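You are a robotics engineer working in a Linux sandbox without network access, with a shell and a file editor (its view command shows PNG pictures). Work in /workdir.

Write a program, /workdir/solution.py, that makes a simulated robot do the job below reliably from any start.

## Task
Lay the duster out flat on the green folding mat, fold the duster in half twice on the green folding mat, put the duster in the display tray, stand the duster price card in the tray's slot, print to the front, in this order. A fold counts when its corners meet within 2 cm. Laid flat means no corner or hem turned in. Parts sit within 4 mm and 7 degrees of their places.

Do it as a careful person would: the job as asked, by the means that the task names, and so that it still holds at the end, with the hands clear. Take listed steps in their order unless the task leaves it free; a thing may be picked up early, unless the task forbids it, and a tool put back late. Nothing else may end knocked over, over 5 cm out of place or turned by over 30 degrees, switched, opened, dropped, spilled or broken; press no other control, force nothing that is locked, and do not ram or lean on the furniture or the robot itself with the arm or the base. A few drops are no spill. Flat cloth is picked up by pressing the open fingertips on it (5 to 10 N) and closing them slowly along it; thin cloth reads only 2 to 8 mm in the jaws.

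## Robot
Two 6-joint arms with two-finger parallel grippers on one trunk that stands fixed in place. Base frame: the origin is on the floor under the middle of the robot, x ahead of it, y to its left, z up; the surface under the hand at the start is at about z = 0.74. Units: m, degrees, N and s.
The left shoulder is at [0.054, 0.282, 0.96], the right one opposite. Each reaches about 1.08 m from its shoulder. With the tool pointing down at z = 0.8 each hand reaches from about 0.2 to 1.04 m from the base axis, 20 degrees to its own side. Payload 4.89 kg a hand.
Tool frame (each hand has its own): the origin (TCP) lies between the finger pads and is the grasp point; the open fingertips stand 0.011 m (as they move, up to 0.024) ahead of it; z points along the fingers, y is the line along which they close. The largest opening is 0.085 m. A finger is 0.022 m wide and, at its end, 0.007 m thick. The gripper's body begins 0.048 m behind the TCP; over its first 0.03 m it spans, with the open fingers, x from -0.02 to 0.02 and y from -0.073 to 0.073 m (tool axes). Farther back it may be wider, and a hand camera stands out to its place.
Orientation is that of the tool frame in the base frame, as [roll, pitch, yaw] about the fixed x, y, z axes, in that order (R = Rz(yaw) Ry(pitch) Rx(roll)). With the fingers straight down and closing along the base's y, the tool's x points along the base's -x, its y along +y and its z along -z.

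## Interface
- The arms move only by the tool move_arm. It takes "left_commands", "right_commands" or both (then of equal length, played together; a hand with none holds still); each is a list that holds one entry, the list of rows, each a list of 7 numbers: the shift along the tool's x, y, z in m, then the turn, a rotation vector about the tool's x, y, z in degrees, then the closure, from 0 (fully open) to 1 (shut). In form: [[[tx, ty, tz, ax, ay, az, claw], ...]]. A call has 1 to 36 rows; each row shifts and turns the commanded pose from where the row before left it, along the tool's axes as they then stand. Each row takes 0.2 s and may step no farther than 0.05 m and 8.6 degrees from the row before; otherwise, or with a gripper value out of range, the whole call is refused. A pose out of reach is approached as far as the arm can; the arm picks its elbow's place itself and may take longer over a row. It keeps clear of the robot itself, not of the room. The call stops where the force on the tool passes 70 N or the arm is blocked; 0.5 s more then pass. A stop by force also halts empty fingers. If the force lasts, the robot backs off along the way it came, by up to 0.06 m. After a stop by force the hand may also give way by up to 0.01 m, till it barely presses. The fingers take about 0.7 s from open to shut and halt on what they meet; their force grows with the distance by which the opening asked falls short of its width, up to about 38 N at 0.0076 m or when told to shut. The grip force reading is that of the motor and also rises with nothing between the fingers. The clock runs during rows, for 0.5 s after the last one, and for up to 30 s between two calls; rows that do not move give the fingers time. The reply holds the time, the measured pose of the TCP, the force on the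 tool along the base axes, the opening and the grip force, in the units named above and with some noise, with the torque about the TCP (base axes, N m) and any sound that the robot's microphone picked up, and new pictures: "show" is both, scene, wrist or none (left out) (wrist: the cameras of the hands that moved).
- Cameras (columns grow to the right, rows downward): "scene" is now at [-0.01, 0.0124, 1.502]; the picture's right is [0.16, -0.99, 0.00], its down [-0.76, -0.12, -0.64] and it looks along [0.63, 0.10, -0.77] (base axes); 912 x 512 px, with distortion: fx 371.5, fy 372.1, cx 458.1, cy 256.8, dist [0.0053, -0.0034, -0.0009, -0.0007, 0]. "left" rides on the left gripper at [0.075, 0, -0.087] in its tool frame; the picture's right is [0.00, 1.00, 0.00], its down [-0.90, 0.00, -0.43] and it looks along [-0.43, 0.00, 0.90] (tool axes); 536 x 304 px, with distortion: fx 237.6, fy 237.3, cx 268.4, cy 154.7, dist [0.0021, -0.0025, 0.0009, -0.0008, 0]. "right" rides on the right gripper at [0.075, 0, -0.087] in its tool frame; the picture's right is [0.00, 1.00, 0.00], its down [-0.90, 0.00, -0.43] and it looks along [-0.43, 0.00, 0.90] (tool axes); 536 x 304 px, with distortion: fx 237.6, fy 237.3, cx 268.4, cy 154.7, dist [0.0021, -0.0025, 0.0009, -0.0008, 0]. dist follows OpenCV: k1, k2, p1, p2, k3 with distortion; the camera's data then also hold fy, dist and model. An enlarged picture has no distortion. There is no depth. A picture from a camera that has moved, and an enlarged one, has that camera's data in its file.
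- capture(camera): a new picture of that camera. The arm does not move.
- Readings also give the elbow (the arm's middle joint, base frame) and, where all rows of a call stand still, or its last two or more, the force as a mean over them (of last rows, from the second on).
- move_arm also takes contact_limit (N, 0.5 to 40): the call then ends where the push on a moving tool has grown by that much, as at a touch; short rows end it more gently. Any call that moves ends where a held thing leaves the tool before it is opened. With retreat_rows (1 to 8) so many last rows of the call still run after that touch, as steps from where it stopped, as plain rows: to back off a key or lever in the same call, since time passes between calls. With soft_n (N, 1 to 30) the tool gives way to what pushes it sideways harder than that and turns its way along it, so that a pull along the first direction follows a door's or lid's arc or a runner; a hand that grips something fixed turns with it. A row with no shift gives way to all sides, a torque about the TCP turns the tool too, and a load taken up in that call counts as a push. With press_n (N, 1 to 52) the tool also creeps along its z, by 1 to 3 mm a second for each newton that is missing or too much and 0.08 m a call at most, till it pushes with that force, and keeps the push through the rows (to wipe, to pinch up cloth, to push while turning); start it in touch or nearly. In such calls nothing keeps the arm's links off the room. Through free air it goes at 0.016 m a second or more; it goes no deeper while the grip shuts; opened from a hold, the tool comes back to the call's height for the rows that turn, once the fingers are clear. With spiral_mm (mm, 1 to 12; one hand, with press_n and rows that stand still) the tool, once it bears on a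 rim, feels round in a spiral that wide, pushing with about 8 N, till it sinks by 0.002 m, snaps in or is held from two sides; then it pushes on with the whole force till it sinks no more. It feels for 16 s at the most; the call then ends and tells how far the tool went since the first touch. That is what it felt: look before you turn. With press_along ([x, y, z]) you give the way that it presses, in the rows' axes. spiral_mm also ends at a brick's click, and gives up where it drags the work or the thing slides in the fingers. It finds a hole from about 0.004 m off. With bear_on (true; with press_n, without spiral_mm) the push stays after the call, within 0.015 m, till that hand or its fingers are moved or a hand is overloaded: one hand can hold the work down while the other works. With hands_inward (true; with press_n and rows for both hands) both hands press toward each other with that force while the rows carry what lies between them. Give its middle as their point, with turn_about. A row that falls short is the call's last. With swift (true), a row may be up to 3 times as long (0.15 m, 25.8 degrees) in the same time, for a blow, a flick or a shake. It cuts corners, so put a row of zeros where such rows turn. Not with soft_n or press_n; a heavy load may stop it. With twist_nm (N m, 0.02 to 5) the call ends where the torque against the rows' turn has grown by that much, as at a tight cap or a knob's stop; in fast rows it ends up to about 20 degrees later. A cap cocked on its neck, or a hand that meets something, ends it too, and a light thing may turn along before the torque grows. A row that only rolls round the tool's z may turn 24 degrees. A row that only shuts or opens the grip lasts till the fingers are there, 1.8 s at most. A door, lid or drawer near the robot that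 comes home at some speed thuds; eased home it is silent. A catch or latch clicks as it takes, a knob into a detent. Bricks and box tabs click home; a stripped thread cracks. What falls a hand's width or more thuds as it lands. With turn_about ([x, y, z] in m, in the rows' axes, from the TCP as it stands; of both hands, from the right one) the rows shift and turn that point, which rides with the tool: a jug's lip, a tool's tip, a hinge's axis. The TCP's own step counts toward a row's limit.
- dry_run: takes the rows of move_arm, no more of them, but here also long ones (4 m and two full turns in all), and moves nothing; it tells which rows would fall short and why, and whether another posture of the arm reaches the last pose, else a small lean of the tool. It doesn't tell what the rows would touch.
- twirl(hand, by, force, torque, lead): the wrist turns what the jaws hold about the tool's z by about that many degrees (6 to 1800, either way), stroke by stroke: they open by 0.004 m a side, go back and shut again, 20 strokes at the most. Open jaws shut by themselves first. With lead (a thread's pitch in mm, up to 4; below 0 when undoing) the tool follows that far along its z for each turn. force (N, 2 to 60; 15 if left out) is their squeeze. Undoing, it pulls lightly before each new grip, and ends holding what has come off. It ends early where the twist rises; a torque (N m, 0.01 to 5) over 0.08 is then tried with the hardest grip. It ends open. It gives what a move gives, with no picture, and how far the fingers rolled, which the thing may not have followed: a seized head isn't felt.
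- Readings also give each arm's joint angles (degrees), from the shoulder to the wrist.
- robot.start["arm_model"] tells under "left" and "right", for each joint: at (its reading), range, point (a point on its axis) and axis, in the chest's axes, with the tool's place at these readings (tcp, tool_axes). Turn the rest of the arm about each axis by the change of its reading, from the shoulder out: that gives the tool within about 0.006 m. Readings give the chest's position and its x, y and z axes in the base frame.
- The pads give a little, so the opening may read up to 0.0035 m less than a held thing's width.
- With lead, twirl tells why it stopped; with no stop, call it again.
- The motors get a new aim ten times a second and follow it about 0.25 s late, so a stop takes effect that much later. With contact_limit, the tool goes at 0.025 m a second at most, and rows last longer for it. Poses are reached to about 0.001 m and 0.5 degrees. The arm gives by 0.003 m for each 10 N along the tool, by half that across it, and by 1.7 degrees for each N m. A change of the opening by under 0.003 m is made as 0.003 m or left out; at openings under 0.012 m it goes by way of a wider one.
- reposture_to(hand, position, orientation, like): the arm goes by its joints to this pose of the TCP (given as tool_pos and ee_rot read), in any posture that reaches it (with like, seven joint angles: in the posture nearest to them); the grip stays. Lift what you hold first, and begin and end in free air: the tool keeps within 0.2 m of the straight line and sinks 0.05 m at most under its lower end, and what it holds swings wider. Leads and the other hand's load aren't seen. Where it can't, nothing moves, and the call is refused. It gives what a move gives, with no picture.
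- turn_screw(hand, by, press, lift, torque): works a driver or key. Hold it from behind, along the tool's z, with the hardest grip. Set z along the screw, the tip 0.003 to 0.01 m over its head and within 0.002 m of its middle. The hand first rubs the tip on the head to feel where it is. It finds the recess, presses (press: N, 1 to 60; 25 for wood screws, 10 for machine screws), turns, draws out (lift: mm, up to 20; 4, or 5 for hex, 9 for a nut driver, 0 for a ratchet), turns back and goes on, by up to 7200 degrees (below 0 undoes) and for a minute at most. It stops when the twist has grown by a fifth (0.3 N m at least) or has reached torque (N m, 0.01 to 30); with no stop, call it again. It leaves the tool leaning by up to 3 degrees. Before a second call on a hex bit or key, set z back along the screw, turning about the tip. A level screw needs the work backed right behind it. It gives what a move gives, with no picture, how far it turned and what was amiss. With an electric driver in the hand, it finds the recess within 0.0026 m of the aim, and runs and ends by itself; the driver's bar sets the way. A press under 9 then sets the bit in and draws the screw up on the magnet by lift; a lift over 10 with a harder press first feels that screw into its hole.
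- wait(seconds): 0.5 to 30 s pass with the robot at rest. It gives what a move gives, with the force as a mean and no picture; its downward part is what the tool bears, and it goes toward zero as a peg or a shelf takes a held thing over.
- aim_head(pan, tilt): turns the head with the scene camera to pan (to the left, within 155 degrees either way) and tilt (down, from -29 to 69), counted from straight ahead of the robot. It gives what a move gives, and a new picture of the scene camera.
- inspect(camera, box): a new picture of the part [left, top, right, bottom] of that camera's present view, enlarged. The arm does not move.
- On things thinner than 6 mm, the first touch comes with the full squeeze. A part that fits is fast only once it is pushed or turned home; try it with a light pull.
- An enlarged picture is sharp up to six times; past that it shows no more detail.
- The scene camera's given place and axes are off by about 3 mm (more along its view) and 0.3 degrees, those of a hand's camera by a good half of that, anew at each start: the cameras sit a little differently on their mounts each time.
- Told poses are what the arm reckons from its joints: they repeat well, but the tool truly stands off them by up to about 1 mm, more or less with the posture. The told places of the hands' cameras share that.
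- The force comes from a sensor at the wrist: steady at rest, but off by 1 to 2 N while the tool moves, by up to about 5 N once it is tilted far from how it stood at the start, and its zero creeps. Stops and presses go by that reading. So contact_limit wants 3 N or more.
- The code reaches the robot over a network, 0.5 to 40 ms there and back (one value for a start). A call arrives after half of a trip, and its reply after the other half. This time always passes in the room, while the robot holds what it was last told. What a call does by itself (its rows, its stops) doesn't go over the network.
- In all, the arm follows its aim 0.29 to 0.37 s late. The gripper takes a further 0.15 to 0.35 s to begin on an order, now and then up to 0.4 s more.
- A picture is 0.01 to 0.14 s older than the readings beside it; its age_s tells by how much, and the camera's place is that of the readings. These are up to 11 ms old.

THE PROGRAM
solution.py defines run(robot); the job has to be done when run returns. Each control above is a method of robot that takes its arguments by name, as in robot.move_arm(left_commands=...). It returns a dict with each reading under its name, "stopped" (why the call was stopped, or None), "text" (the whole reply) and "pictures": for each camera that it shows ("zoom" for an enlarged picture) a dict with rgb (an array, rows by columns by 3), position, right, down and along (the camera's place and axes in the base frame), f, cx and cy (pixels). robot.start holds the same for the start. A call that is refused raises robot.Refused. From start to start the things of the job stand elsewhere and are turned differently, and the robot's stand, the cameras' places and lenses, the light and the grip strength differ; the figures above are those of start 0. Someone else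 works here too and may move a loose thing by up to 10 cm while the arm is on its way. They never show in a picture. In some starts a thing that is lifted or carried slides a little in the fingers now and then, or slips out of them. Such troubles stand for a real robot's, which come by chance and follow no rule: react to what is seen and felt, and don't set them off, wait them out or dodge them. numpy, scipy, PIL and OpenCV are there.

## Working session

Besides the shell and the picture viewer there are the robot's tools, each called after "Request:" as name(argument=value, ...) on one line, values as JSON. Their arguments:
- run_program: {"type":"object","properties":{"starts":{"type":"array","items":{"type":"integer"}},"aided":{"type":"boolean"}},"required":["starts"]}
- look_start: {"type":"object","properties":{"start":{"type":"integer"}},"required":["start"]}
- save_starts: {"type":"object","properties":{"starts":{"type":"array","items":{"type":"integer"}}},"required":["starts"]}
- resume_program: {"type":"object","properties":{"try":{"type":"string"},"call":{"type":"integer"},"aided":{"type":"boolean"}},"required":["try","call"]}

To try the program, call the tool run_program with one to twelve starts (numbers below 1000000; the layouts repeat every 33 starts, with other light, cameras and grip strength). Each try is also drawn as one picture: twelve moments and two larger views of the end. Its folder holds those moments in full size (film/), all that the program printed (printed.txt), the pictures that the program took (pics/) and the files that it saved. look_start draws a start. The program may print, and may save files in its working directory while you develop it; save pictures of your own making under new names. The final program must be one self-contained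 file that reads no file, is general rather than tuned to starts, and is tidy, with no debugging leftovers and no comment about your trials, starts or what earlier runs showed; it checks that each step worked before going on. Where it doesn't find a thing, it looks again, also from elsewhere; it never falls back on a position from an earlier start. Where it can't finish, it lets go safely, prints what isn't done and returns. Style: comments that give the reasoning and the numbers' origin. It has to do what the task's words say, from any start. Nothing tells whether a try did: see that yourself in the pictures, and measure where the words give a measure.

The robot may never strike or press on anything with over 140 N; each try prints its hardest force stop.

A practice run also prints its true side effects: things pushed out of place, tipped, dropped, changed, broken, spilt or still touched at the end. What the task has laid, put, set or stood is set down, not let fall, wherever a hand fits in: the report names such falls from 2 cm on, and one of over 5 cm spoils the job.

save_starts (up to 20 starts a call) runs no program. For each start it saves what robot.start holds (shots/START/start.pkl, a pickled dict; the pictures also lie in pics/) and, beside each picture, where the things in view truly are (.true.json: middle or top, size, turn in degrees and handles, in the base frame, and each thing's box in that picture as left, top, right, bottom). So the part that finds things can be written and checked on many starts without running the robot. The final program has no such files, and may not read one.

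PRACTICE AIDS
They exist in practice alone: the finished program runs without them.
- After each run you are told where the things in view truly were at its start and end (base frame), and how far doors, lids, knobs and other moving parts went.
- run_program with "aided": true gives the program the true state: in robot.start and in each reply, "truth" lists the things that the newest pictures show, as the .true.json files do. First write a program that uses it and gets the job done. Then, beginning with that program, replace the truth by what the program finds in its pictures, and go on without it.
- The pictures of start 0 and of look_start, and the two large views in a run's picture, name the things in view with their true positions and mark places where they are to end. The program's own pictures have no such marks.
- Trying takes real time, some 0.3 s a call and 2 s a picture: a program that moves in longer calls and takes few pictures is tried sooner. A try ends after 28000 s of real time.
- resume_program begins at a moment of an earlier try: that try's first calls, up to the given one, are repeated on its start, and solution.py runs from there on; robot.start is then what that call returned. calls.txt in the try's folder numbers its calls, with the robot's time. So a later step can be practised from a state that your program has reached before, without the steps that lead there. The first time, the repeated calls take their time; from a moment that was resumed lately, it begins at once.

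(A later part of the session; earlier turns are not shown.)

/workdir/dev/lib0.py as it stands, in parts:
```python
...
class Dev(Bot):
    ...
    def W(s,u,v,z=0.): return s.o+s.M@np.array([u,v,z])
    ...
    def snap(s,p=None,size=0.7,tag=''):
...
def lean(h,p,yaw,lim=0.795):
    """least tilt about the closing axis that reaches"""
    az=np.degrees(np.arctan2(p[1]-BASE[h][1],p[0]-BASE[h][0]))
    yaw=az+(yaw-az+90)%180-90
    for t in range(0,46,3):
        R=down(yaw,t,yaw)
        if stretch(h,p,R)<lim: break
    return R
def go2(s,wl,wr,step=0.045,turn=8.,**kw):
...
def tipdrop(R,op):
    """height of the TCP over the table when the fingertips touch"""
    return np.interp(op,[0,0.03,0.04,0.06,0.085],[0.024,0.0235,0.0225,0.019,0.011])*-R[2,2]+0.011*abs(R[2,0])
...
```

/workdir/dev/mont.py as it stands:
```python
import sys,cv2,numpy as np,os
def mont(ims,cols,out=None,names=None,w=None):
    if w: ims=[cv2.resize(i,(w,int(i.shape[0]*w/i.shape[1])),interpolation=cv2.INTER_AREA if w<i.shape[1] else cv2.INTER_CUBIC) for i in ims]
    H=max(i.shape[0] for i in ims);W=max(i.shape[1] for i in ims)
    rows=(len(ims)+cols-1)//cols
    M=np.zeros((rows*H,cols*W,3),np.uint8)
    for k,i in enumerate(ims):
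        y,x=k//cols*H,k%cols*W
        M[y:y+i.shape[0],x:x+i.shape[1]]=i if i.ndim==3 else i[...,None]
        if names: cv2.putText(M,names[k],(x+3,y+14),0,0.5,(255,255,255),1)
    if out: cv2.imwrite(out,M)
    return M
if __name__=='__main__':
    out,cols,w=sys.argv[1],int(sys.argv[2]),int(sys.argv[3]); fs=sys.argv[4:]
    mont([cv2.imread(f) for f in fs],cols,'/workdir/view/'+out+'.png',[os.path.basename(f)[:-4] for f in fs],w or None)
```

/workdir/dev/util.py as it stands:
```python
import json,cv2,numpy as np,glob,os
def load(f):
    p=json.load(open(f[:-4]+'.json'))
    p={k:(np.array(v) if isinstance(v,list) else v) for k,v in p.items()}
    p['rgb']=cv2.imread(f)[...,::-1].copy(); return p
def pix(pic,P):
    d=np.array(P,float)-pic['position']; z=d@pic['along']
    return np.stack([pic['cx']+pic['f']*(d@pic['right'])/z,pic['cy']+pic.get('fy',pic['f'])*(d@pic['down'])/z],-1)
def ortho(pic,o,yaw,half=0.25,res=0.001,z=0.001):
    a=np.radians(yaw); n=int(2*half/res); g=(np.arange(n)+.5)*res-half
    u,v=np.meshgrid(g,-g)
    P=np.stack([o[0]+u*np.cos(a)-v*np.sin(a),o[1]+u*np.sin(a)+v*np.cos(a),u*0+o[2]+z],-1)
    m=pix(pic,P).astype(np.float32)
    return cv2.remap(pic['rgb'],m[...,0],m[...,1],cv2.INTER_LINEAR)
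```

View /workdir/view/a.png

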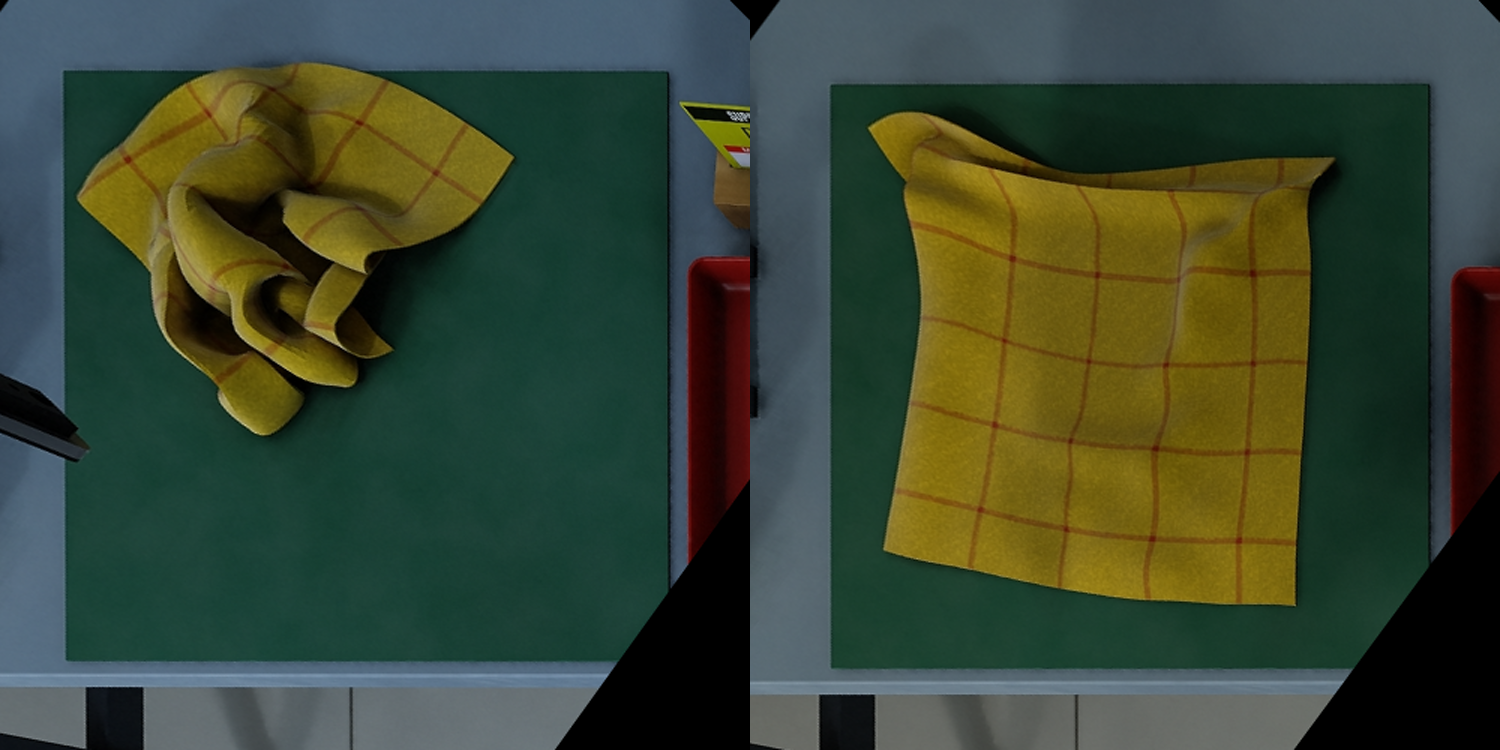

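```bash
cd /workdir; cat > dev/e5.py <<'E'
import time
KEY=[0.6879,0.6194,0.5483,0.5367,0.615,0.6611,0.6908,0.507,0.503,0.5389,0.5223,0.6351]
# (kind, a, b, opening)
VAR=[(('perp',0.035,0,0.04),('perp',0.025,0,0.03)),
 (('perp',0.025,0,0.03),('perp',0.025,0,0.065)),
 (('perp',0.02,0,0.02),('perp',0.035,0,0.025)),
 (('perp',0.035,0,0.025),('perp',0.015,0,0.05)),
 (('along',0.035,0,0.04),('along',0.025,0,0.07)),
 (('along',0.025,0,0.07),('along',0.015,0,0.06)),
 (('along',0.03,0,0.03),('along',0.035,0,0.04)),
 (('edge',0.025,0.012,0.035),('edge',0.012,0.012,0.06)),
 (('edge',0.012,0.012,0.06),('edge',0.025,0.012,0.035)),
 (('edge',0.03,0.005,0.04),('edge',0.02,0.02,0.025)),
 (('edge',0.015,0.015,0.085),('edge',0.025,0.015,0.085)),
 (('edge',0.02,0.02,0.025),('edge',0.005,0.015,0.05))]
def run(robot):
    b=Dev(robot); t=time.time()
    k=int(np.argmin(abs(np.array(KEY)-robot.start['left_tool_pos'][0]))); print(k,VAR[k])
    oc=np.array(b.T['duster']['own_corners'])
    P={};Rs={};C={};O={}
    dirn=lambda a:np.array([np.cos(np.radians(a)),np.sin(np.radians(a)),0])
    for (h,i,bis,sg),(kind,a,c,op) in zip((('left',3,5,1),('right',2,192,-1)),VAR[k]):
        bis+=b.yaw
        if kind=='edge': P[h]=oc[i]+a*dirn(bis-sg*45)+c*dirn(bis+sg*45); yaw=bis-sg*45+90
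        else: P[h]=oc[i]+a*dirn(bis); yaw=bis+(90 if kind=='along' else 0)
        Rs[h]=lean(h,P[h]+[0,0,0.02],yaw,0.808); C[h]=1-op/0.085; O[h]=op
    H=('left','right')
    at=lambda h,z:[P[h][0],P[h][1],0.742+tipdrop(Rs[h],O[h])+z]
    b.go2(*[[(at(h,0.10),Rs[h],C[h]),(at(h,0.03),Rs[h]),(at(h,0.004),Rs[h],C[h],2)] for h in H])
    b.go2(*[[(None,None,C[h],3)] for h in H],press_n=8,show='wrist')
    b.go2(*[[(None,None,(1+C[h])/2,5)] for h in H],press_n=8,show='wrist')
    b.go2(*[[(None,None,1,5),(None,None,1,2)] for h in H],press_n=8,show='wrist')
    b.go2(*[[(at(h,0.07),Rs[h],1,5)] for h in H],show='wrist')
    print(b.last['t'],[(b.last[h+'_grip_width'],b.last[h+'_ee_rot'][1]) for h in H])
    b.snap(b.W(-0.04,0.12,0.05),0.45)
    print('real',time.time()-t)
E
cat dev/lib0.py dev/e5.py > solution.py
```

```text
(no output)
```

Request:
run_program(starts=[33,66,99,132,165,198,231,264,297,330,363,396], aided=true)

```text
start 33: the program ran to its end; ended at 16 s after 6 calls; force stops 0; side effects: du duster is still touched; picture: runs/010_start33/film.png
truly, at the start (base frame, m): duster middle [0.859, 0.192, 0.759], its own corners [[0.842, 0.275, 0.743], [0.771, 0.186, 0.743], [0.803, 0.039, 0.743], [0.993, 0.248, 0.743]], 41% lying open; green folding mat top [0.776, 0.206, 0.742], turned -135.0 degrees; tray top [0.497, 0.005, 0.744], turned -135.0 degrees; duster price card middle [0.64, -0.088, 0.782], turned -139.0 degrees; card stand middle [0.641, -0.089, 0.752], turned -139.0 degrees; travel bottle middle [0.893, 0.493, 0.793], turned -163.0 degrees; display tray middle [0.502, 0.001, 0.765], turned -135.0 degrees; price ticket middle [0.981, 0.447, 0.808], turned -135.0 degrees; travel bottle middle [0.936, 0.556, 0.793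], turned -150.0 degrees
truly, at the end (base frame, m): duster middle [0.857, 0.193, 0.773], its own corners [[0.842, 0.275, 0.743], [0.772, 0.187, 0.743], [0.803, 0.04, 0.82], [0.996, 0.243, 0.802]], 33% lying open; green folding mat top [0.776, 0.206, 0.742], turned -135.0 degrees; tray top [0.497, 0.005, 0.744], turned -135.0 degrees; duster price card middle [0.64, -0.088, 0.782], turned -139.0 degrees; price ticket middle [0.981, 0.447, 0.808], turned -135.0 degrees; card stand middle [0.641, -0.089, 0.752], turned -139.0 degrees; travel bottle middle [0.893, 0.493, 0.793], turned -163.0 degrees; display tray middle [0.502, 0.001, 0.765], turned -135.0 degrees; travel bottle middle [0.936, 0.556, 0.793], turned -150.0 degrees; travel bottle middle [0.999, 0.599, 0.793], turned -95.0 degrees; counter rack middle [1.172, 0.56, 0.79], turned -135.0 degrees; counter rack leaflet middle [1.387, 0.345, 0.873], turned -135.0 degrees
0 (('perp', 0.035, 0, 0.04), ('perp', 0.025, 0, 0.03))
15.8 [(0.0024, 9.2), (0.0024, -0.3)]
 open 0.33 top 0.08 [-0.095 -0.002  0.001] [0.016 0.011 0.001] [0.098 0.136 0.078] [-0.182  0.129  0.06 ] [0.168 0.112 0.169 0.281]
real 60.59352159500122

start 66: the program ran to its end; ended at 12 s after 6 calls; force stops 0; side effects: du duster is still touched; picture: runs/010_start66/film.png
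truly, at the start (base frame, m): duster middle [0.859, 0.192, 0.759], its own corners [[0.842, 0.275, 0.743], [0.771, 0.186, 0.743], [0.803, 0.039, 0.743], [0.993, 0.248, 0.743]], 41% lying open; green folding mat top [0.776, 0.206, 0.742], turned -135.0 degrees; tray top [0.497, 0.005, 0.744], turned -135.0 degrees; duster price card middle [0.64, -0.088, 0.782], turned -139.0 degrees; card stand middle [0.641, -0.089, 0.752], turned -139.0 degrees; display tray middle [0.502, 0.001, 0.765], turned -135.0 degrees; travel bottle middle [0.893, 0.493, 0.793], turned -163.0 degrees; price ticket middle [0.981, 0.447, 0.808], turned -135.0 degrees
truly, at the end (base frame, m): duster middle [0.859, 0.193, 0.775], its own corners [[0.842, 0.275, 0.743], [0.772, 0.187, 0.743], [0.8, 0.041, 0.799], [0.997, 0.241, 0.798]], 31% lying open; green folding mat top [0.776, 0.206, 0.742], turned -135.0 degrees; tray top [0.497, 0.005, 0.744], turned -135.0 degrees; duster price card middle [0.64, -0.088, 0.782], turned -139.0 degrees; price ticket middle [0.981, 0.447, 0.808], turned -135.0 degrees; card stand middle [0.641, -0.089, 0.752], turned -139.0 degrees; travel bottle middle [0.893, 0.493, 0.793], turned -163.0 degrees; display tray middle [0.502, 0.001, 0.765], turned -135.0 degrees; travel bottle middle [0.936, 0.556, 0.793], turned -150.0 degrees; travel bottle middle [0.999, 0.599, 0.793], turned -95.0 degrees; counter rack middle [1.172, 0.56, 0.79], turned -135.0 degrees; counter rack leaflet middle [1.387, 0.345, 0.873], turned -135.0 degrees; price ticket middle [1.164, 0.63, 0.808], turned -135.0 degrees
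1 (('perp', 0.025, 0, 0.03), ('perp', 0.025, 0, 0.065))
11.5 [(0.0024, 11.7), (0.0027, -0.1)]
 open 0.31 top 0.083 [-0.095 -0.002  0.001] [0.016 0.011 0.001] [0.1   0.134 0.057] [-0.181  0.132  0.056] [0.168 0.112 0.159 0.281]
real 44.649535179138184

start 99: the program ran to its end; ended at 10 s after 6 calls; force stops 0; side effects: none; picture: runs/010_start99/film.png
truly, at the start (base frame, m): duster middle [0.859, 0.192, 0.759], its own corners [[0.842, 0.275, 0.743], [0.771, 0.186, 0.743], [0.803, 0.039, 0.743], [0.993, 0.248, 0.743]], 41% lying open; green folding mat top [0.776, 0.206, 0.742], turned -135.0 degrees; tray top [0.497, 0.005, 0.744], turned -135.0 degrees; duster price card middle [0.64, -0.088, 0.782], turned -139.0 degrees; card stand middle [0.641, -0.089, 0.752], turned -139.0 degrees; display tray middle [0.502, 0.001, 0.765], turned -135.0 degrees
truly, at the end (base frame, m): duster middle [0.859, 0.192, 0.758], its own corners [[0.842, 0.275, 0.743], [0.771, 0.186, 0.743], [0.802, 0.038, 0.743], [1.005, 0.242, 0.743]], 41% lying open; green folding mat top [0.776, 0.206, 0.742], turned -135.0 degrees; tray top [0.497, 0.005, 0.744], turned -135.0 degrees; duster price card middle [0.64, -0.088, 0.782], turned -139.0 degrees; price ticket middle [0.981, 0.447, 0.808], turned -135.0 degrees; card stand middle [0.641, -0.089, 0.752], turned -139.0 degrees; travel bottle middle [0.893, 0.493, 0.793], turned -163.0 degrees; display tray middle [0.502, 0.001, 0.765], turned -135.0 degrees; travel bottle middle [0.936, 0.556, 0.793], turned -150.0 degrees; travel bottle middle [0.999, 0.599, 0.793], turned -95.0 degrees; counter rack middle [1.172, 0.56, 0.79], turned -135.0 degrees; counter rack leaflet middle [1.387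, 0.345, 0.873], turned -135.0 degrees; price ticket middle [1.164, 0.63, 0.808], turned -135.0 degrees
2 (('perp', 0.02, 0, 0.02), ('perp', 0.035, 0, 0.025))
STOP stopped in row 1 (left hand): the held thing left the tool; the commanded pose is now the measured o
9.8 [(0.0, 12.1), (0.0, 0.0)]
 open 0.41 top 0.062 [-0.095 -0.002  0.001] [0.018 0.011 0.001] [0.1   0.137 0.001] [-0.187  0.136  0.001] [0.166 0.114 0.151 0.288]
real 36.75636267662048

start 132: the program ran to its end; ended at 16 s after 6 calls; force stops 0; side effects: du duster is still touched; picture: runs/010_start132/film.png
truly, at the start (base frame, m): duster middle [0.859, 0.192, 0.759], its own corners [[0.842, 0.275, 0.743], [0.771, 0.186, 0.743], [0.803, 0.039, 0.743], [0.993, 0.248, 0.743]], 41% lying open; green folding mat top [0.776, 0.206, 0.742], turned -135.0 degrees; tray top [0.497, 0.005, 0.744], turned -135.0 degrees; duster price card middle [0.64, -0.088, 0.782], turned -139.0 degrees; card stand middle [0.641, -0.089, 0.752], turned -139.0 degrees; display tray middle [0.502, 0.001, 0.765], turned -135.0 degrees
truly, at the end (base frame, m): duster middle [0.856, 0.191, 0.773], its own corners [[0.842, 0.275, 0.743], [0.772, 0.187, 0.743], [0.803, 0.038, 0.818], [1.001, 0.23, 0.794]], 33% lying open; green folding mat top [0.776, 0.206, 0.742], turned -135.0 degrees; tray top [0.497, 0.005, 0.744], turned -135.0 degrees; duster price card middle [0.64, -0.088, 0.782], turned -139.0 degrees; price ticket middle [0.981, 0.447, 0.808], turned -135.0 degrees; card stand middle [0.641, -0.089, 0.752], turned -139.0 degrees; travel bottle middle [0.893, 0.493, 0.793], turned -163.0 degrees; display tray middle [0.502, 0.001, 0.765], turned -135.0 degrees; travel bottle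 middle [0.936, 0.556, 0.793], turned -150.0 degrees; travel bottle middle [0.999, 0.599, 0.793], turned -95.0 degrees; counter rack middle [1.172, 0.56, 0.79], turned -135.0 degrees; counter rack leaflet middle [1.387, 0.345, 0.873], turned -135.0 degrees
3 (('perp', 0.035, 0, 0.025), ('perp', 0.015, 0, 0.05))
STOP stopped in row 3 (left hand): the held thing left the tool; the commanded pose is now the measured o
16.2 [(0.0017, 9.1), (0.0023, -0.1)]
 open 0.33 top 0.081 [-0.095 -0.002  0.001] [0.016 0.011 0.001] [0.1   0.138 0.076] [-0.176  0.142  0.052] [0.173 0.112 0.17  0.277]
real 65.50367498397827

start 165: the program ran to its end; ended at 19 s after 6 calls; force stops 0; side effects: du duster is still touched; picture: runs/010_start165/film.png
truly, at the start (base frame, m): duster middle [0.859, 0.192, 0.759], its own corners [[0.842, 0.275, 0.743], [0.771, 0.186, 0.743], [0.803, 0.039, 0.743], [0.993, 0.248, 0.743]], 41% lying open; green folding mat top [0.776, 0.206, 0.742], turned -135.0 degrees; tray top [0.497, 0.005, 0.744], turned -135.0 degrees; duster price card middle [0.64, -0.088, 0.782], turned -139.0 degrees; card stand middle [0.641, -0.089, 0.752], turned -139.0 degrees; display tray middle [0.502, 0.001, 0.765], turned -135.0 degrees; travel bottle middle [0.893, 0.493, 0.793], turned -163.0 degrees; price ticket middle [0.981, 0.447, 0.808], turned -135.0 degrees; travel bottle middle [0.936, 0.556, 0.793], turned -150.0 degrees
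truly, at the end (base frame, m): duster middle [0.856, 0.189, 0.773], its own corners [[0.842, 0.275, 0.743], [0.772, 0.187, 0.743], [0.815, 0.059, 0.801], [0.972, 0.229, 0.789]], 37% lying open; green folding mat top [0.776, 0.206, 0.742], turned -135.0 degrees; tray top [0.497, 0.005, 0.744], turned -135.0 degrees; duster price card middle [0.64, -0.088, 0.782], turned -139.0 degrees; price ticket middle [0.981, 0.447, 0.808], turned -135.0 degrees; card stand middle [0.641, -0.089, 0.752], turned -139.0 degrees; travel bottle middle [0.893, 0.493, 0.793], turned -163.0 degrees; price ticket middle [1.042, 0.508, 0.808], turned -135.0 degrees; display tray middle [0.502, 0.001, 0.765], turned -135.0 degrees; counter rack middle [1.172, 0.56, 0.79], turned -135.0 degrees; counter rack leaflet middle [1.387, 0.345, 0.873], turned -135.0 degrees
4 (('along', 0.035, 0, 0.04), ('along', 0.025, 0, 0.07))
19.4 [(0.0032, 5.9), (0.0023, 0.0)]
 open 0.37 top 0.082 [-0.095 -0.002  0.001] [0.016 0.011 0.001] [0.076 0.132 0.059] [-0.155  0.122  0.047] [0.145 0.112 0.147 0.232]
real 76.67760062217712

start 198: the program ran to its end; ended at 17 s after 6 calls; force stops 0; side effects: du duster is still touched; picture: runs/010_start198/film.png
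truly, at the start (base frame, m): duster middle [0.859, 0.192, 0.759], its own corners [[0.842, 0.275, 0.743], [0.771, 0.186, 0.743], [0.803, 0.039, 0.743], [0.993, 0.248, 0.743]], 41% lying open; green folding mat top [0.776, 0.206, 0.742], turned -135.0 degrees; tray top [0.497, 0.005, 0.744], turned -135.0 degrees; duster price card middle [0.64, -0.088, 0.782], turned -139.0 degrees; card stand middle [0.641, -0.089, 0.752], turned -139.0 degrees; display tray middle [0.502, 0.001, 0.765], turned -135.0 degrees; travel bottle middle [0.893, 0.493, 0.793], turned -163.0 degrees; price ticket middle [0.981, 0.447, 0.808], turned -135.0 degrees; travel bottle middle [0.936, 0.556, 0.793], turned -150.0 degrees
truly, at the end (base frame, m): duster middle [0.864, 0.197, 0.762], its own corners [[0.842, 0.275, 0.743], [0.772, 0.187, 0.743], [0.824, 0.036, 0.743], [0.978, 0.231, 0.778]], 39% lying open; green folding mat top [0.776, 0.206, 0.742], turned -135.0 degrees; tray top [0.497, 0.005, 0.744], turned -135.0 degrees; duster price card middle [0.64, -0.088, 0.782], turned -139.0 degrees; price ticket middle [0.981, 0.447, 0.808], turned -135.0 degrees; card stand middle [0.641, -0.089, 0.752], turned -139.0 degrees; travel bottle middle [0.893, 0.493, 0.793], turned -163.0 degrees; price ticket middle [1.042, 0.508, 0.808], turned -135.0 degrees; display tray middle [0.502, 0.001, 0.765], turned -135.0 degrees; counter rack middle [1.172, 0.56, 0.79], turned -135.0 degrees; counter rack leaflet middle [1.387, 0.345, 0.873], turned -135.0 degrees
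5 (('along', 0.025, 0, 0.07), ('along', 0.015, 0, 0.06))
STOP stopped in row 4 (right hand): the held thing left the tool; the commanded pose is now the measured 
16.7 [(0.0028, 6.0), (0.0, -0.1)]
 open 0.39 top 0.062 [-0.095 -0.002  0.001] [0.016 0.011 0.001] [0.086 0.154 0.001] [-0.161  0.125  0.036] [0.147 0.112 0.16  0.251]
real 66.28117156028748

start 231: the program ran to its end; ended at 12 s after 6 calls; force stops 0; side effects: du duster is still touched; picture: runs/010_start231/film.png
truly, at the start (base frame, m): duster middle [0.859, 0.192, 0.759], its own corners [[0.842, 0.275, 0.743], [0.771, 0.186, 0.743], [0.803, 0.039, 0.743], [0.993, 0.248, 0.743]], 41% lying open; green folding mat top [0.776, 0.206, 0.742], turned -135.0 degrees; tray top [0.497, 0.005, 0.744], turned -135.0 degrees; duster price card middle [0.64, -0.088, 0.782], turned -139.0 degrees; travel bottle middle [0.893, 0.493, 0.793], turned -163.0 degrees; card stand middle [0.641, -0.089, 0.752], turned -139.0 degrees; price ticket middle [0.981, 0.447, 0.808], turned -135.0 degrees; travel bottle middle [0.936, 0.556, 0.793], turned -150.0 degrees; display tray middle [0.502, 0.001, 0.765], turned -135.0 degrees; price ticket middle [1.042, 0.508, 0.808], turned -135.0 degrees; travel bottle middle [0.999, 0.599, 0.793], turned -95.0 degrees
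truly, at the end (base frame, m): duster middle [0.859, 0.194, 0.761], its own corners [[0.842, 0.275, 0.743], [0.771, 0.186, 0.743], [0.816, 0.041, 0.743], [0.99, 0.246, 0.766]], 40% lying open; green folding mat top [0.776, 0.206, 0.742], turned -135.0 degrees; tray top [0.497, 0.005, 0.744], turned -135.0 degrees; duster price card middle [0.64, -0.088, 0.782], turned -139.0 degrees; price ticket middle [0.981, 0.447, 0.808], turned -135.0 degrees; card stand middle [0.641, -0.089, 0.752], turned -139.0 degrees; travel bottle middle [0.893, 0.493, 0.793], turned -163.0 degrees; price ticket middle [1.042, 0.508, 0.808], turned -135.0 degrees; display tray middle [0.502, 0.001, 0.765], turned -135.0 degrees; counter rack middle [1.172, 0.56, 0.79], turned -135.0 degrees; counter rack leaflet middle [1.387, 0.345, 0.873], turned -135.0 degrees
6 (('along', 0.03, 0, 0.03), ('along', 0.035, 0, 0.04))
STOP stopped in row 4 (right hand): the held thing left the tool; the commanded pose is now the measured 
11.7 [(0.002, 6.0), (0.0, 0.1)]
 open 0.4 top 0.063 [-0.095 -0.002  0.001] [0.018 0.011 0.001] [0.088 0.145 0.001] [-0.18   0.123  0.024] [0.153 0.114 0.152 0.27 ]
real 42.56940150260925

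start 264: the program ran to its end; ended at 17 s after 6 calls; force stops 0; side effects: du duster is still touched; picture: runs/010_start264/film.png
truly, at the start (base frame, m): duster middle [0.859, 0.192, 0.759], its own corners [[0.842, 0.275, 0.743], [0.771, 0.186, 0.743], [0.803, 0.039, 0.743], [0.993, 0.248, 0.743]], 41% lying open; green folding mat top [0.776, 0.206, 0.742], turned -135.0 degrees; tray top [0.497, 0.005, 0.744], turned -135.0 degrees; duster price card middle [0.64, -0.088, 0.782], turned -139.0 degrees; card stand middle [0.641, -0.089, 0.752], turned -139.0 degrees; display tray middle [0.502, 0.001, 0.765], turned -135.0 degrees
truly, at the end (base frame, m): duster middle [0.859, 0.187, 0.771], its own corners [[0.842, 0.275, 0.743], [0.771, 0.186, 0.743], [0.802, 0.049, 0.803], [0.984, 0.241, 0.804]], 40% lying open; green folding mat top [0.776, 0.206, 0.742], turned -135.0 degrees; tray top [0.497, 0.005, 0.744], turned -135.0 degrees; duster price card middle [0.64, -0.088, 0.782], turned -139.0 degrees; price ticket middle [0.981, 0.447, 0.808], turned -135.0 degrees; card stand middle [0.641, -0.089, 0.752], turned -139.0 degrees; travel bottle middle [0.893, 0.493, 0.793], turned -163.0 degrees; price ticket middle [1.042, 0.508, 0.808], turned -135.0 degrees; display tray middle [0.502, 0.001, 0.765], turned -135.0 degrees; travel bottle middle [0.936, 0.556, 0.793], turned -150.0 degrees; price ticket middle [1.103, 0.569, 0.809], turned -135.0 degrees; counter rack middle [1.172, 0.56, 0.79], turned -135.0 degrees; counter rack leaflet middle [1.387, 0.345, 0.873], turned -135.0 degrees
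7 (('edge', 0.025, 0.012, 0.035), ('edge', 0.012, 0.012, 0.06))
17.1 [(0.0029, 11.9), (0.0024, -0.3)]
 open 0.4 top 0.08 [-0.095 -0.002  0.001] [0.018 0.011 0.001] [0.093 0.129 0.061] [-0.172  0.122  0.062] [0.158 0.114 0.153 0.265]
real 64.5457489490509

start 297: the program ran to its end; ended at 17 s after 6 calls; force stops 0; side effects: none; picture: runs/010_start297/film.png
truly, at the start (base frame, m): duster middle [0.859, 0.192, 0.759], its own corners [[0.842, 0.275, 0.743], [0.771, 0.186, 0.743], [0.803, 0.039, 0.743], [0.993, 0.248, 0.743]], 41% lying open; green folding mat top [0.776, 0.206, 0.742], turned -135.0 degrees; tray top [0.497, 0.005, 0.744], turned -135.0 degrees; duster price card middle [0.64, -0.088, 0.782], turned -139.0 degrees; card stand middle [0.641, -0.089, 0.752], turned -139.0 degrees; display tray middle [0.502, 0.001, 0.765], turned -135.0 degrees
truly, at the end (base frame, m): duster middle [0.862, 0.192, 0.758], its own corners [[0.842, 0.275, 0.743], [0.771, 0.186, 0.743], [0.804, 0.038, 0.743], [1.009, 0.243, 0.743]], 42% lying open; green folding mat top [0.776, 0.206, 0.742], turned -135.0 degrees; tray top [0.497, 0.005, 0.744], turned -135.0 degrees; duster price card middle [0.64, -0.088, 0.782], turned -139.0 degrees; price ticket middle [0.981, 0.447, 0.808], turned -135.0 degrees; card stand middle [0.641, -0.089, 0.752], turned -139.0 degrees; travel bottle middle [0.893, 0.493, 0.793], turned -163.0 degrees; price ticket middle [1.042, 0.508, 0.808], turned -135.0 degrees; display tray middle [0.502, 0.001, 0.765], turned -135.0 degrees; travel bottle middle [0.936, 0.556, 0.793], turned -150.0 degrees; price ticket middle [1.103, 0.569, 0.809], turned -135.0 degrees; travel bottle middle [0.999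, 0.599, 0.793], turned -95.0 degrees; counter rack middle [1.172, 0.56, 0.79], turned -135.0 degrees; counter rack leaflet middle [1.387, 0.345, 0.873], turned -135.0 degrees
8 (('edge', 0.012, 0.012, 0.06), ('edge', 0.025, 0.012, 0.035))
STOP stopped in row 3 (right hand): the held thing left the tool; the commanded pose is now the measured 
17.4 [(0.0, 27.1), (0.0, 0.0)]
 open 0.42 top 0.062 [-0.095 -0.002  0.001] [0.018 0.011 0.001] [0.099 0.139 0.001] [-0.191  0.139  0.001] [0.17  0.114 0.152 0.29 ]
real 73.09835076332092

start 330: the program ran to its end; ended at 22 s after 6 calls; force stops 0; side effects: du duster is still touched; picture: runs/010_start330/film.png
truly, at the start (base frame, m): duster middle [0.859, 0.192, 0.759], its own corners [[0.842, 0.275, 0.743], [0.771, 0.186, 0.743], [0.803, 0.039, 0.743], [0.993, 0.248, 0.743]], 41% lying open; green folding mat top [0.776, 0.206, 0.742], turned -135.0 degrees; tray top [0.497, 0.005, 0.744], turned -135.0 degrees; duster price card middle [0.64, -0.088, 0.782], turned -139.0 degrees; card stand middle [0.641, -0.089, 0.752], turned -139.0 degrees; display tray middle [0.502, 0.001, 0.765], turned -135.0 degrees
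truly, at the end (base frame, m): duster middle [0.862, 0.194, 0.767], its own corners [[0.842, 0.275, 0.743], [0.771, 0.186, 0.743], [0.812, 0.033, 0.744], [0.976, 0.247, 0.792]], 39% lying open; green folding mat top [0.776, 0.206, 0.742], turned -135.0 degrees; tray top [0.497, 0.005, 0.744], turned -135.0 degrees; duster price card middle [0.64, -0.088, 0.782], turned -139.0 degrees; price ticket middle [0.981, 0.447, 0.808], turned -135.0 degrees; card stand middle [0.641, -0.089, 0.752], turned -139.0 degrees; travel bottle middle [0.893, 0.493, 0.793], turned -163.0 degrees; price ticket middle [1.042, 0.508, 0.808], turned -135.0 degrees; travel bottle middle [0.936, 0.556, 0.793], turned -150.0 degrees; display tray middle [0.502, 0.001, 0.765], turned -135.0 degrees; counter rack middle [1.172, 0.56, 0.79], turned -135.0 degrees; counter rack leaflet middle [1.387, 0.345, 0.873], turned -135.0 degrees
9 (('edge', 0.03, 0.005, 0.04), ('edge', 0.02, 0.02, 0.025))
21.7 [(0.0027, 6.2), (0.0, -0.2)]
 open 0.39 top 0.083 [-0.095 -0.002  0.001] [0.018 0.011 0.001] [0.097 0.148 0.002] [-0.17   0.112  0.05 ] [0.145 0.114 0.158 0.274]
real 86.0204918384552

start 363: the program ran to its end; ended at 36 s after 6 calls; force stops 0; side effects: du duster is still touched; picture: runs/010_start363/film.png
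truly, at the start (base frame, m): duster middle [0.859, 0.192, 0.759], its own corners [[0.842, 0.275, 0.743], [0.771, 0.186, 0.743], [0.803, 0.039, 0.743], [0.993, 0.248, 0.743]], 41% lying open; green folding mat top [0.776, 0.206, 0.742], turned -135.0 degrees; tray top [0.497, 0.005, 0.744], turned -135.0 degrees; duster price card middle [0.64, -0.088, 0.782], turned -139.0 degrees; card stand middle [0.641, -0.089, 0.752], turned -139.0 degrees; display tray middle [0.502, 0.001, 0.765], turned -135.0 degrees
truly, at the end (base frame, m): duster middle [0.867, 0.19, 0.768], its own corners [[0.842, 0.275, 0.743], [0.772, 0.187, 0.743], [0.799, 0.061, 0.794], [0.98, 0.243, 0.795]], 42% lying open; green folding mat top [0.776, 0.206, 0.742], turned -135.0 degrees; tray top [0.497, 0.005, 0.744], turned -135.0 degrees; duster price card middle [0.64, -0.088, 0.782], turned -139.0 degrees; price ticket middle [0.981, 0.447, 0.808], turned -135.0 degrees; card stand middle [0.641, -0.089, 0.752], turned -139.0 degrees; travel bottle middle [0.893, 0.493, 0.793], turned -163.0 degrees; price ticket middle [1.042, 0.508, 0.808], turned -135.0 degrees; display tray middle [0.502, 0.001, 0.765], turned -135.0 degrees; travel bottle middle [0.936, 0.556, 0.793], turned -150.0 degrees; price ticket middle [1.103, 0.569, 0.809], turned -135.0 degrees; travel bottle middle [0.999, 0.599, 0.793], turned -95.0 degrees; counter rack middle [1.172, 0.56, 0.79], turned -135.0 degrees; counter rack leaflet middle [1.387, 0.345, 0.873], turned -135.0 degrees
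10 (('edge', 0.015, 0.015, 0.085), ('edge', 0.025, 0.015, 0.085))
36.2 [(0.0029, 23.9), (0.0022, -0.7)]
 open 0.42 top 0.084 [-0.095 -0.002  0.001] [0.016 0.011 0.001] [0.086 0.119 0.052] [-0.17   0.118  0.053] [0.151 0.112 0.139 0.257]
real 128.2848198413849

start 396: the program ran to its end; ended at 13 s after 6 calls; force stops 0; side effects: du duster is still touched; picture: runs/010_start396/film.png
truly, at the start (base frame, m): duster middle [0.859, 0.192, 0.759], its own corners [[0.842, 0.275, 0.743], [0.771, 0.186, 0.743], [0.803, 0.039, 0.743], [0.993, 0.248, 0.743]], 41% lying open; green folding mat top [0.776, 0.206, 0.742], turned -135.0 degrees; tray top [0.497, 0.005, 0.744], turned -135.0 degrees; duster price card middle [0.64, -0.088, 0.782], turned -139.0 degrees; card stand middle [0.641, -0.089, 0.752], turned -139.0 degrees; display tray middle [0.502, 0.001, 0.765], turned -135.0 degrees; travel bottle middle [0.893, 0.493, 0.793], turned -163.0 degrees; price ticket middle [0.981, 0.447, 0.808], turned -135.0 degrees; travel bottle middle [0.936, 0.556, 0.793], turned -150.0 degrees
truly, at the end (base frame, m): duster middle [0.86, 0.191, 0.761], its own corners [[0.842, 0.275, 0.743], [0.771, 0.186, 0.743], [0.807, 0.034, 0.743], [0.985, 0.239, 0.77]], 40% lying open; green folding mat top [0.776, 0.206, 0.742], turned -135.0 degrees; tray top [0.497, 0.005, 0.744], turned -135.0 degrees; duster price card middle [0.64, -0.088, 0.782], turned -139.0 degrees; price ticket middle [0.981, 0.447, 0.808], turned -135.0 degrees; card stand middle [0.641, -0.089, 0.752], turned -139.0 degrees; travel bottle middle [0.893, 0.493, 0.793], turned -163.0 degrees; price ticket middle [1.042, 0.508, 0.808], turned -135.0 degrees; display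 tray middle [0.502, 0.001, 0.765], turned -135.0 degrees; travel bottle middle [0.936, 0.556, 0.793], turned -150.0 degrees; price ticket middle [1.103, 0.569, 0.809], turned -135.0 degrees; counter rack middle [1.172, 0.56, 0.79], turned -135.0 degrees; counter rack leaflet middle [1.387, 0.345, 0.873], turned -135.0 degrees
11 (('edge', 0.02, 0.02, 0.025), ('edge', 0.005, 0.015, 0.05))
STOP stopped in row 4 (right hand): the held thing left the tool; the commanded pose is now the measured 
13.3 [(0.0024, 17.9), (0.0, -0.2)]
 open 0.4 top 0.062 [-0.095 -0.002  0.001] [0.018 0.011 0.001] [0.1   0.144 0.001] [-0.171  0.124  0.028] [0.15  0.114 0.156 0.273]
real 48.9156436920166
```

```bash
cd /workdir; python3 - <<'E'
import sys; sys.path.insert(0,'/workdir/dev')
from util import *
from mont import mont
ims=[];nm=[]
for k,s in enumerate(range(33,397,33)):
    d=glob.glob(f'runs/009_start{s}')[0]
    for h in('left','right'):
        fs=sorted(glob.glob(d+f'/pics/*_{h}.png'))[1:]
        fs=fs[:4]+[None]*(4-len(fs))
        for f in fs: ims.append(cv2.imread(f)[90:260,148:388] if f else np.zeros((170,240,3),np.uint8)); nm.append(f'{k}{h[0]}')
mont(ims,8,'view/a.png',nm)
E
```

```text
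Traceback (most recent call last):
  File "<stdin>", line 6, in <module>
IndexError: list index out of range
```

View /workdir/view/a.png

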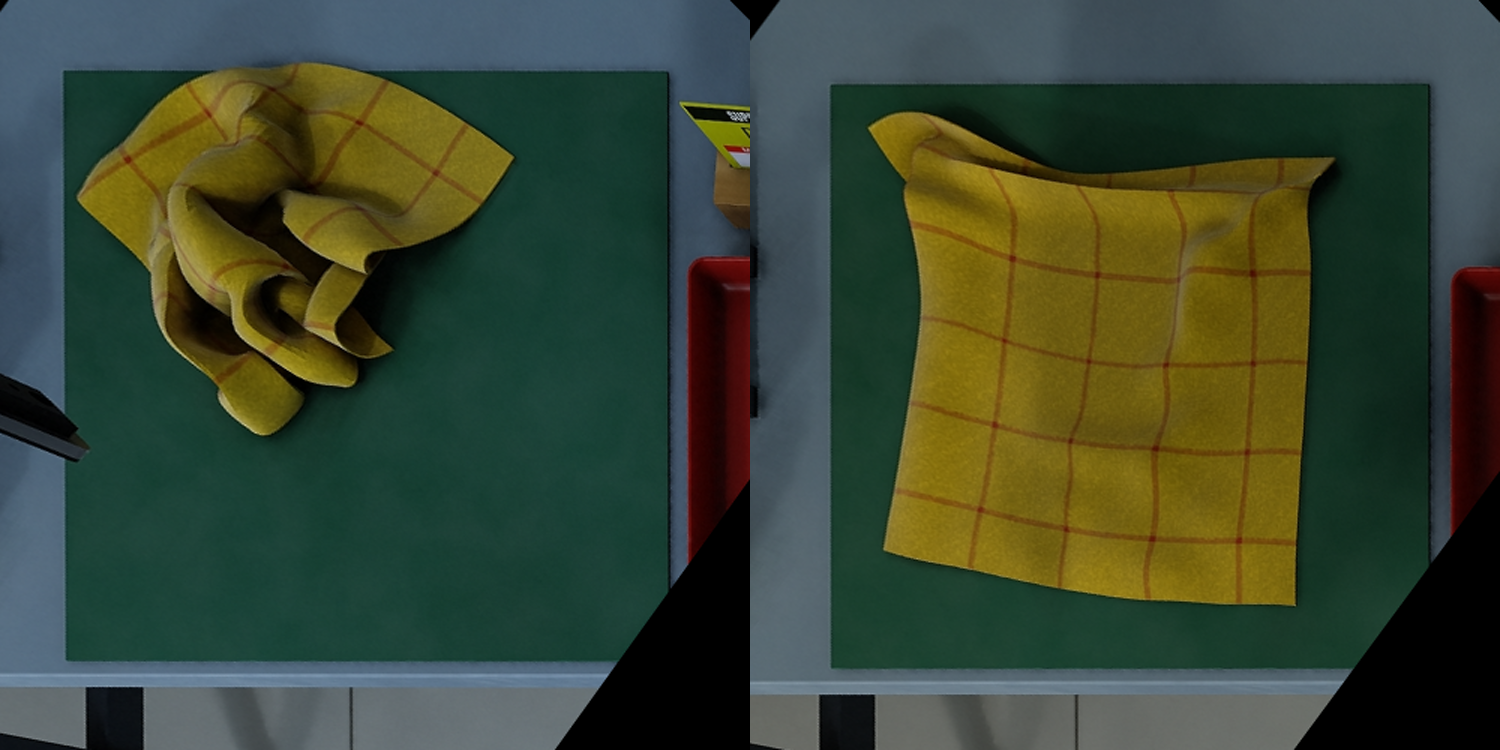

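```bash
cd /workdir; python3 - <<'E'
import sys; sys.path.insert(0,'/workdir/dev')
from util import *
from mont import mont
ims=[];nm=[]
for k,s in enumerate(range(33,397,33)):
    d=glob.glob(f'runs/010_start{s}')[0]
    for h in('left','right'):
        fs=sorted(glob.glob(d+f'/pics/*_{h}.png'))[1:]
        fs=fs[:4]+[None]*(4-len(fs))
        for f in fs: ims.append(cv2.imread(f)[110:250,158:378] if f else np.zeros((140,220,3),np.uint8)); nm.append(f'{k}{h[0]}')
mont(ims,8,'view/a.png',nm)
E
ls -l --time-style=full-iso runs/010_*/printed.txt runs/010_*/solution.py | awk '{print $7,$9}' | cut -c1-8,19-
```

```text
13:53:21 runs/010_start132/printed.txt
13:52:14 runs/010_start132/solution.py
13:53:33 runs/010_start165/printed.txt
13:52:15 runs/010_start165/solution.py
13:53:21 runs/010_start198/printed.txt
13:52:13 runs/010_start198/solution.py
13:53:33 runs/010_start231/printed.txt
13:52:48 runs/010_start231/solution.py
13:53:56 runs/010_start264/printed.txt
13:52:50 runs/010_start264/solution.py
13:53:30 runs/010_start297/printed.txt
13:52:15 runs/010_start297/solution.py
13:53:52 runs/010_start33/printed.txt
13:52:49 runs/010_start33/solution.py
13:53:40 runs/010_start330/printed.txt
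13:52:12 runs/010_start330/solution.py
13:54:57 runs/010_start363/printed.txt
13:52:47 runs/010_start363/solution.py
13:53:39 runs/010_start396/printed.txt
13:52:48 runs/010_start396/solution.py
13:53:37 runs/010_start66/printed.txt
13:52:51 runs/010_start66/solution.py
13:52:54 runs/010_start99/printed.txt
13:52:15 runs/010_start99/solution.py
```

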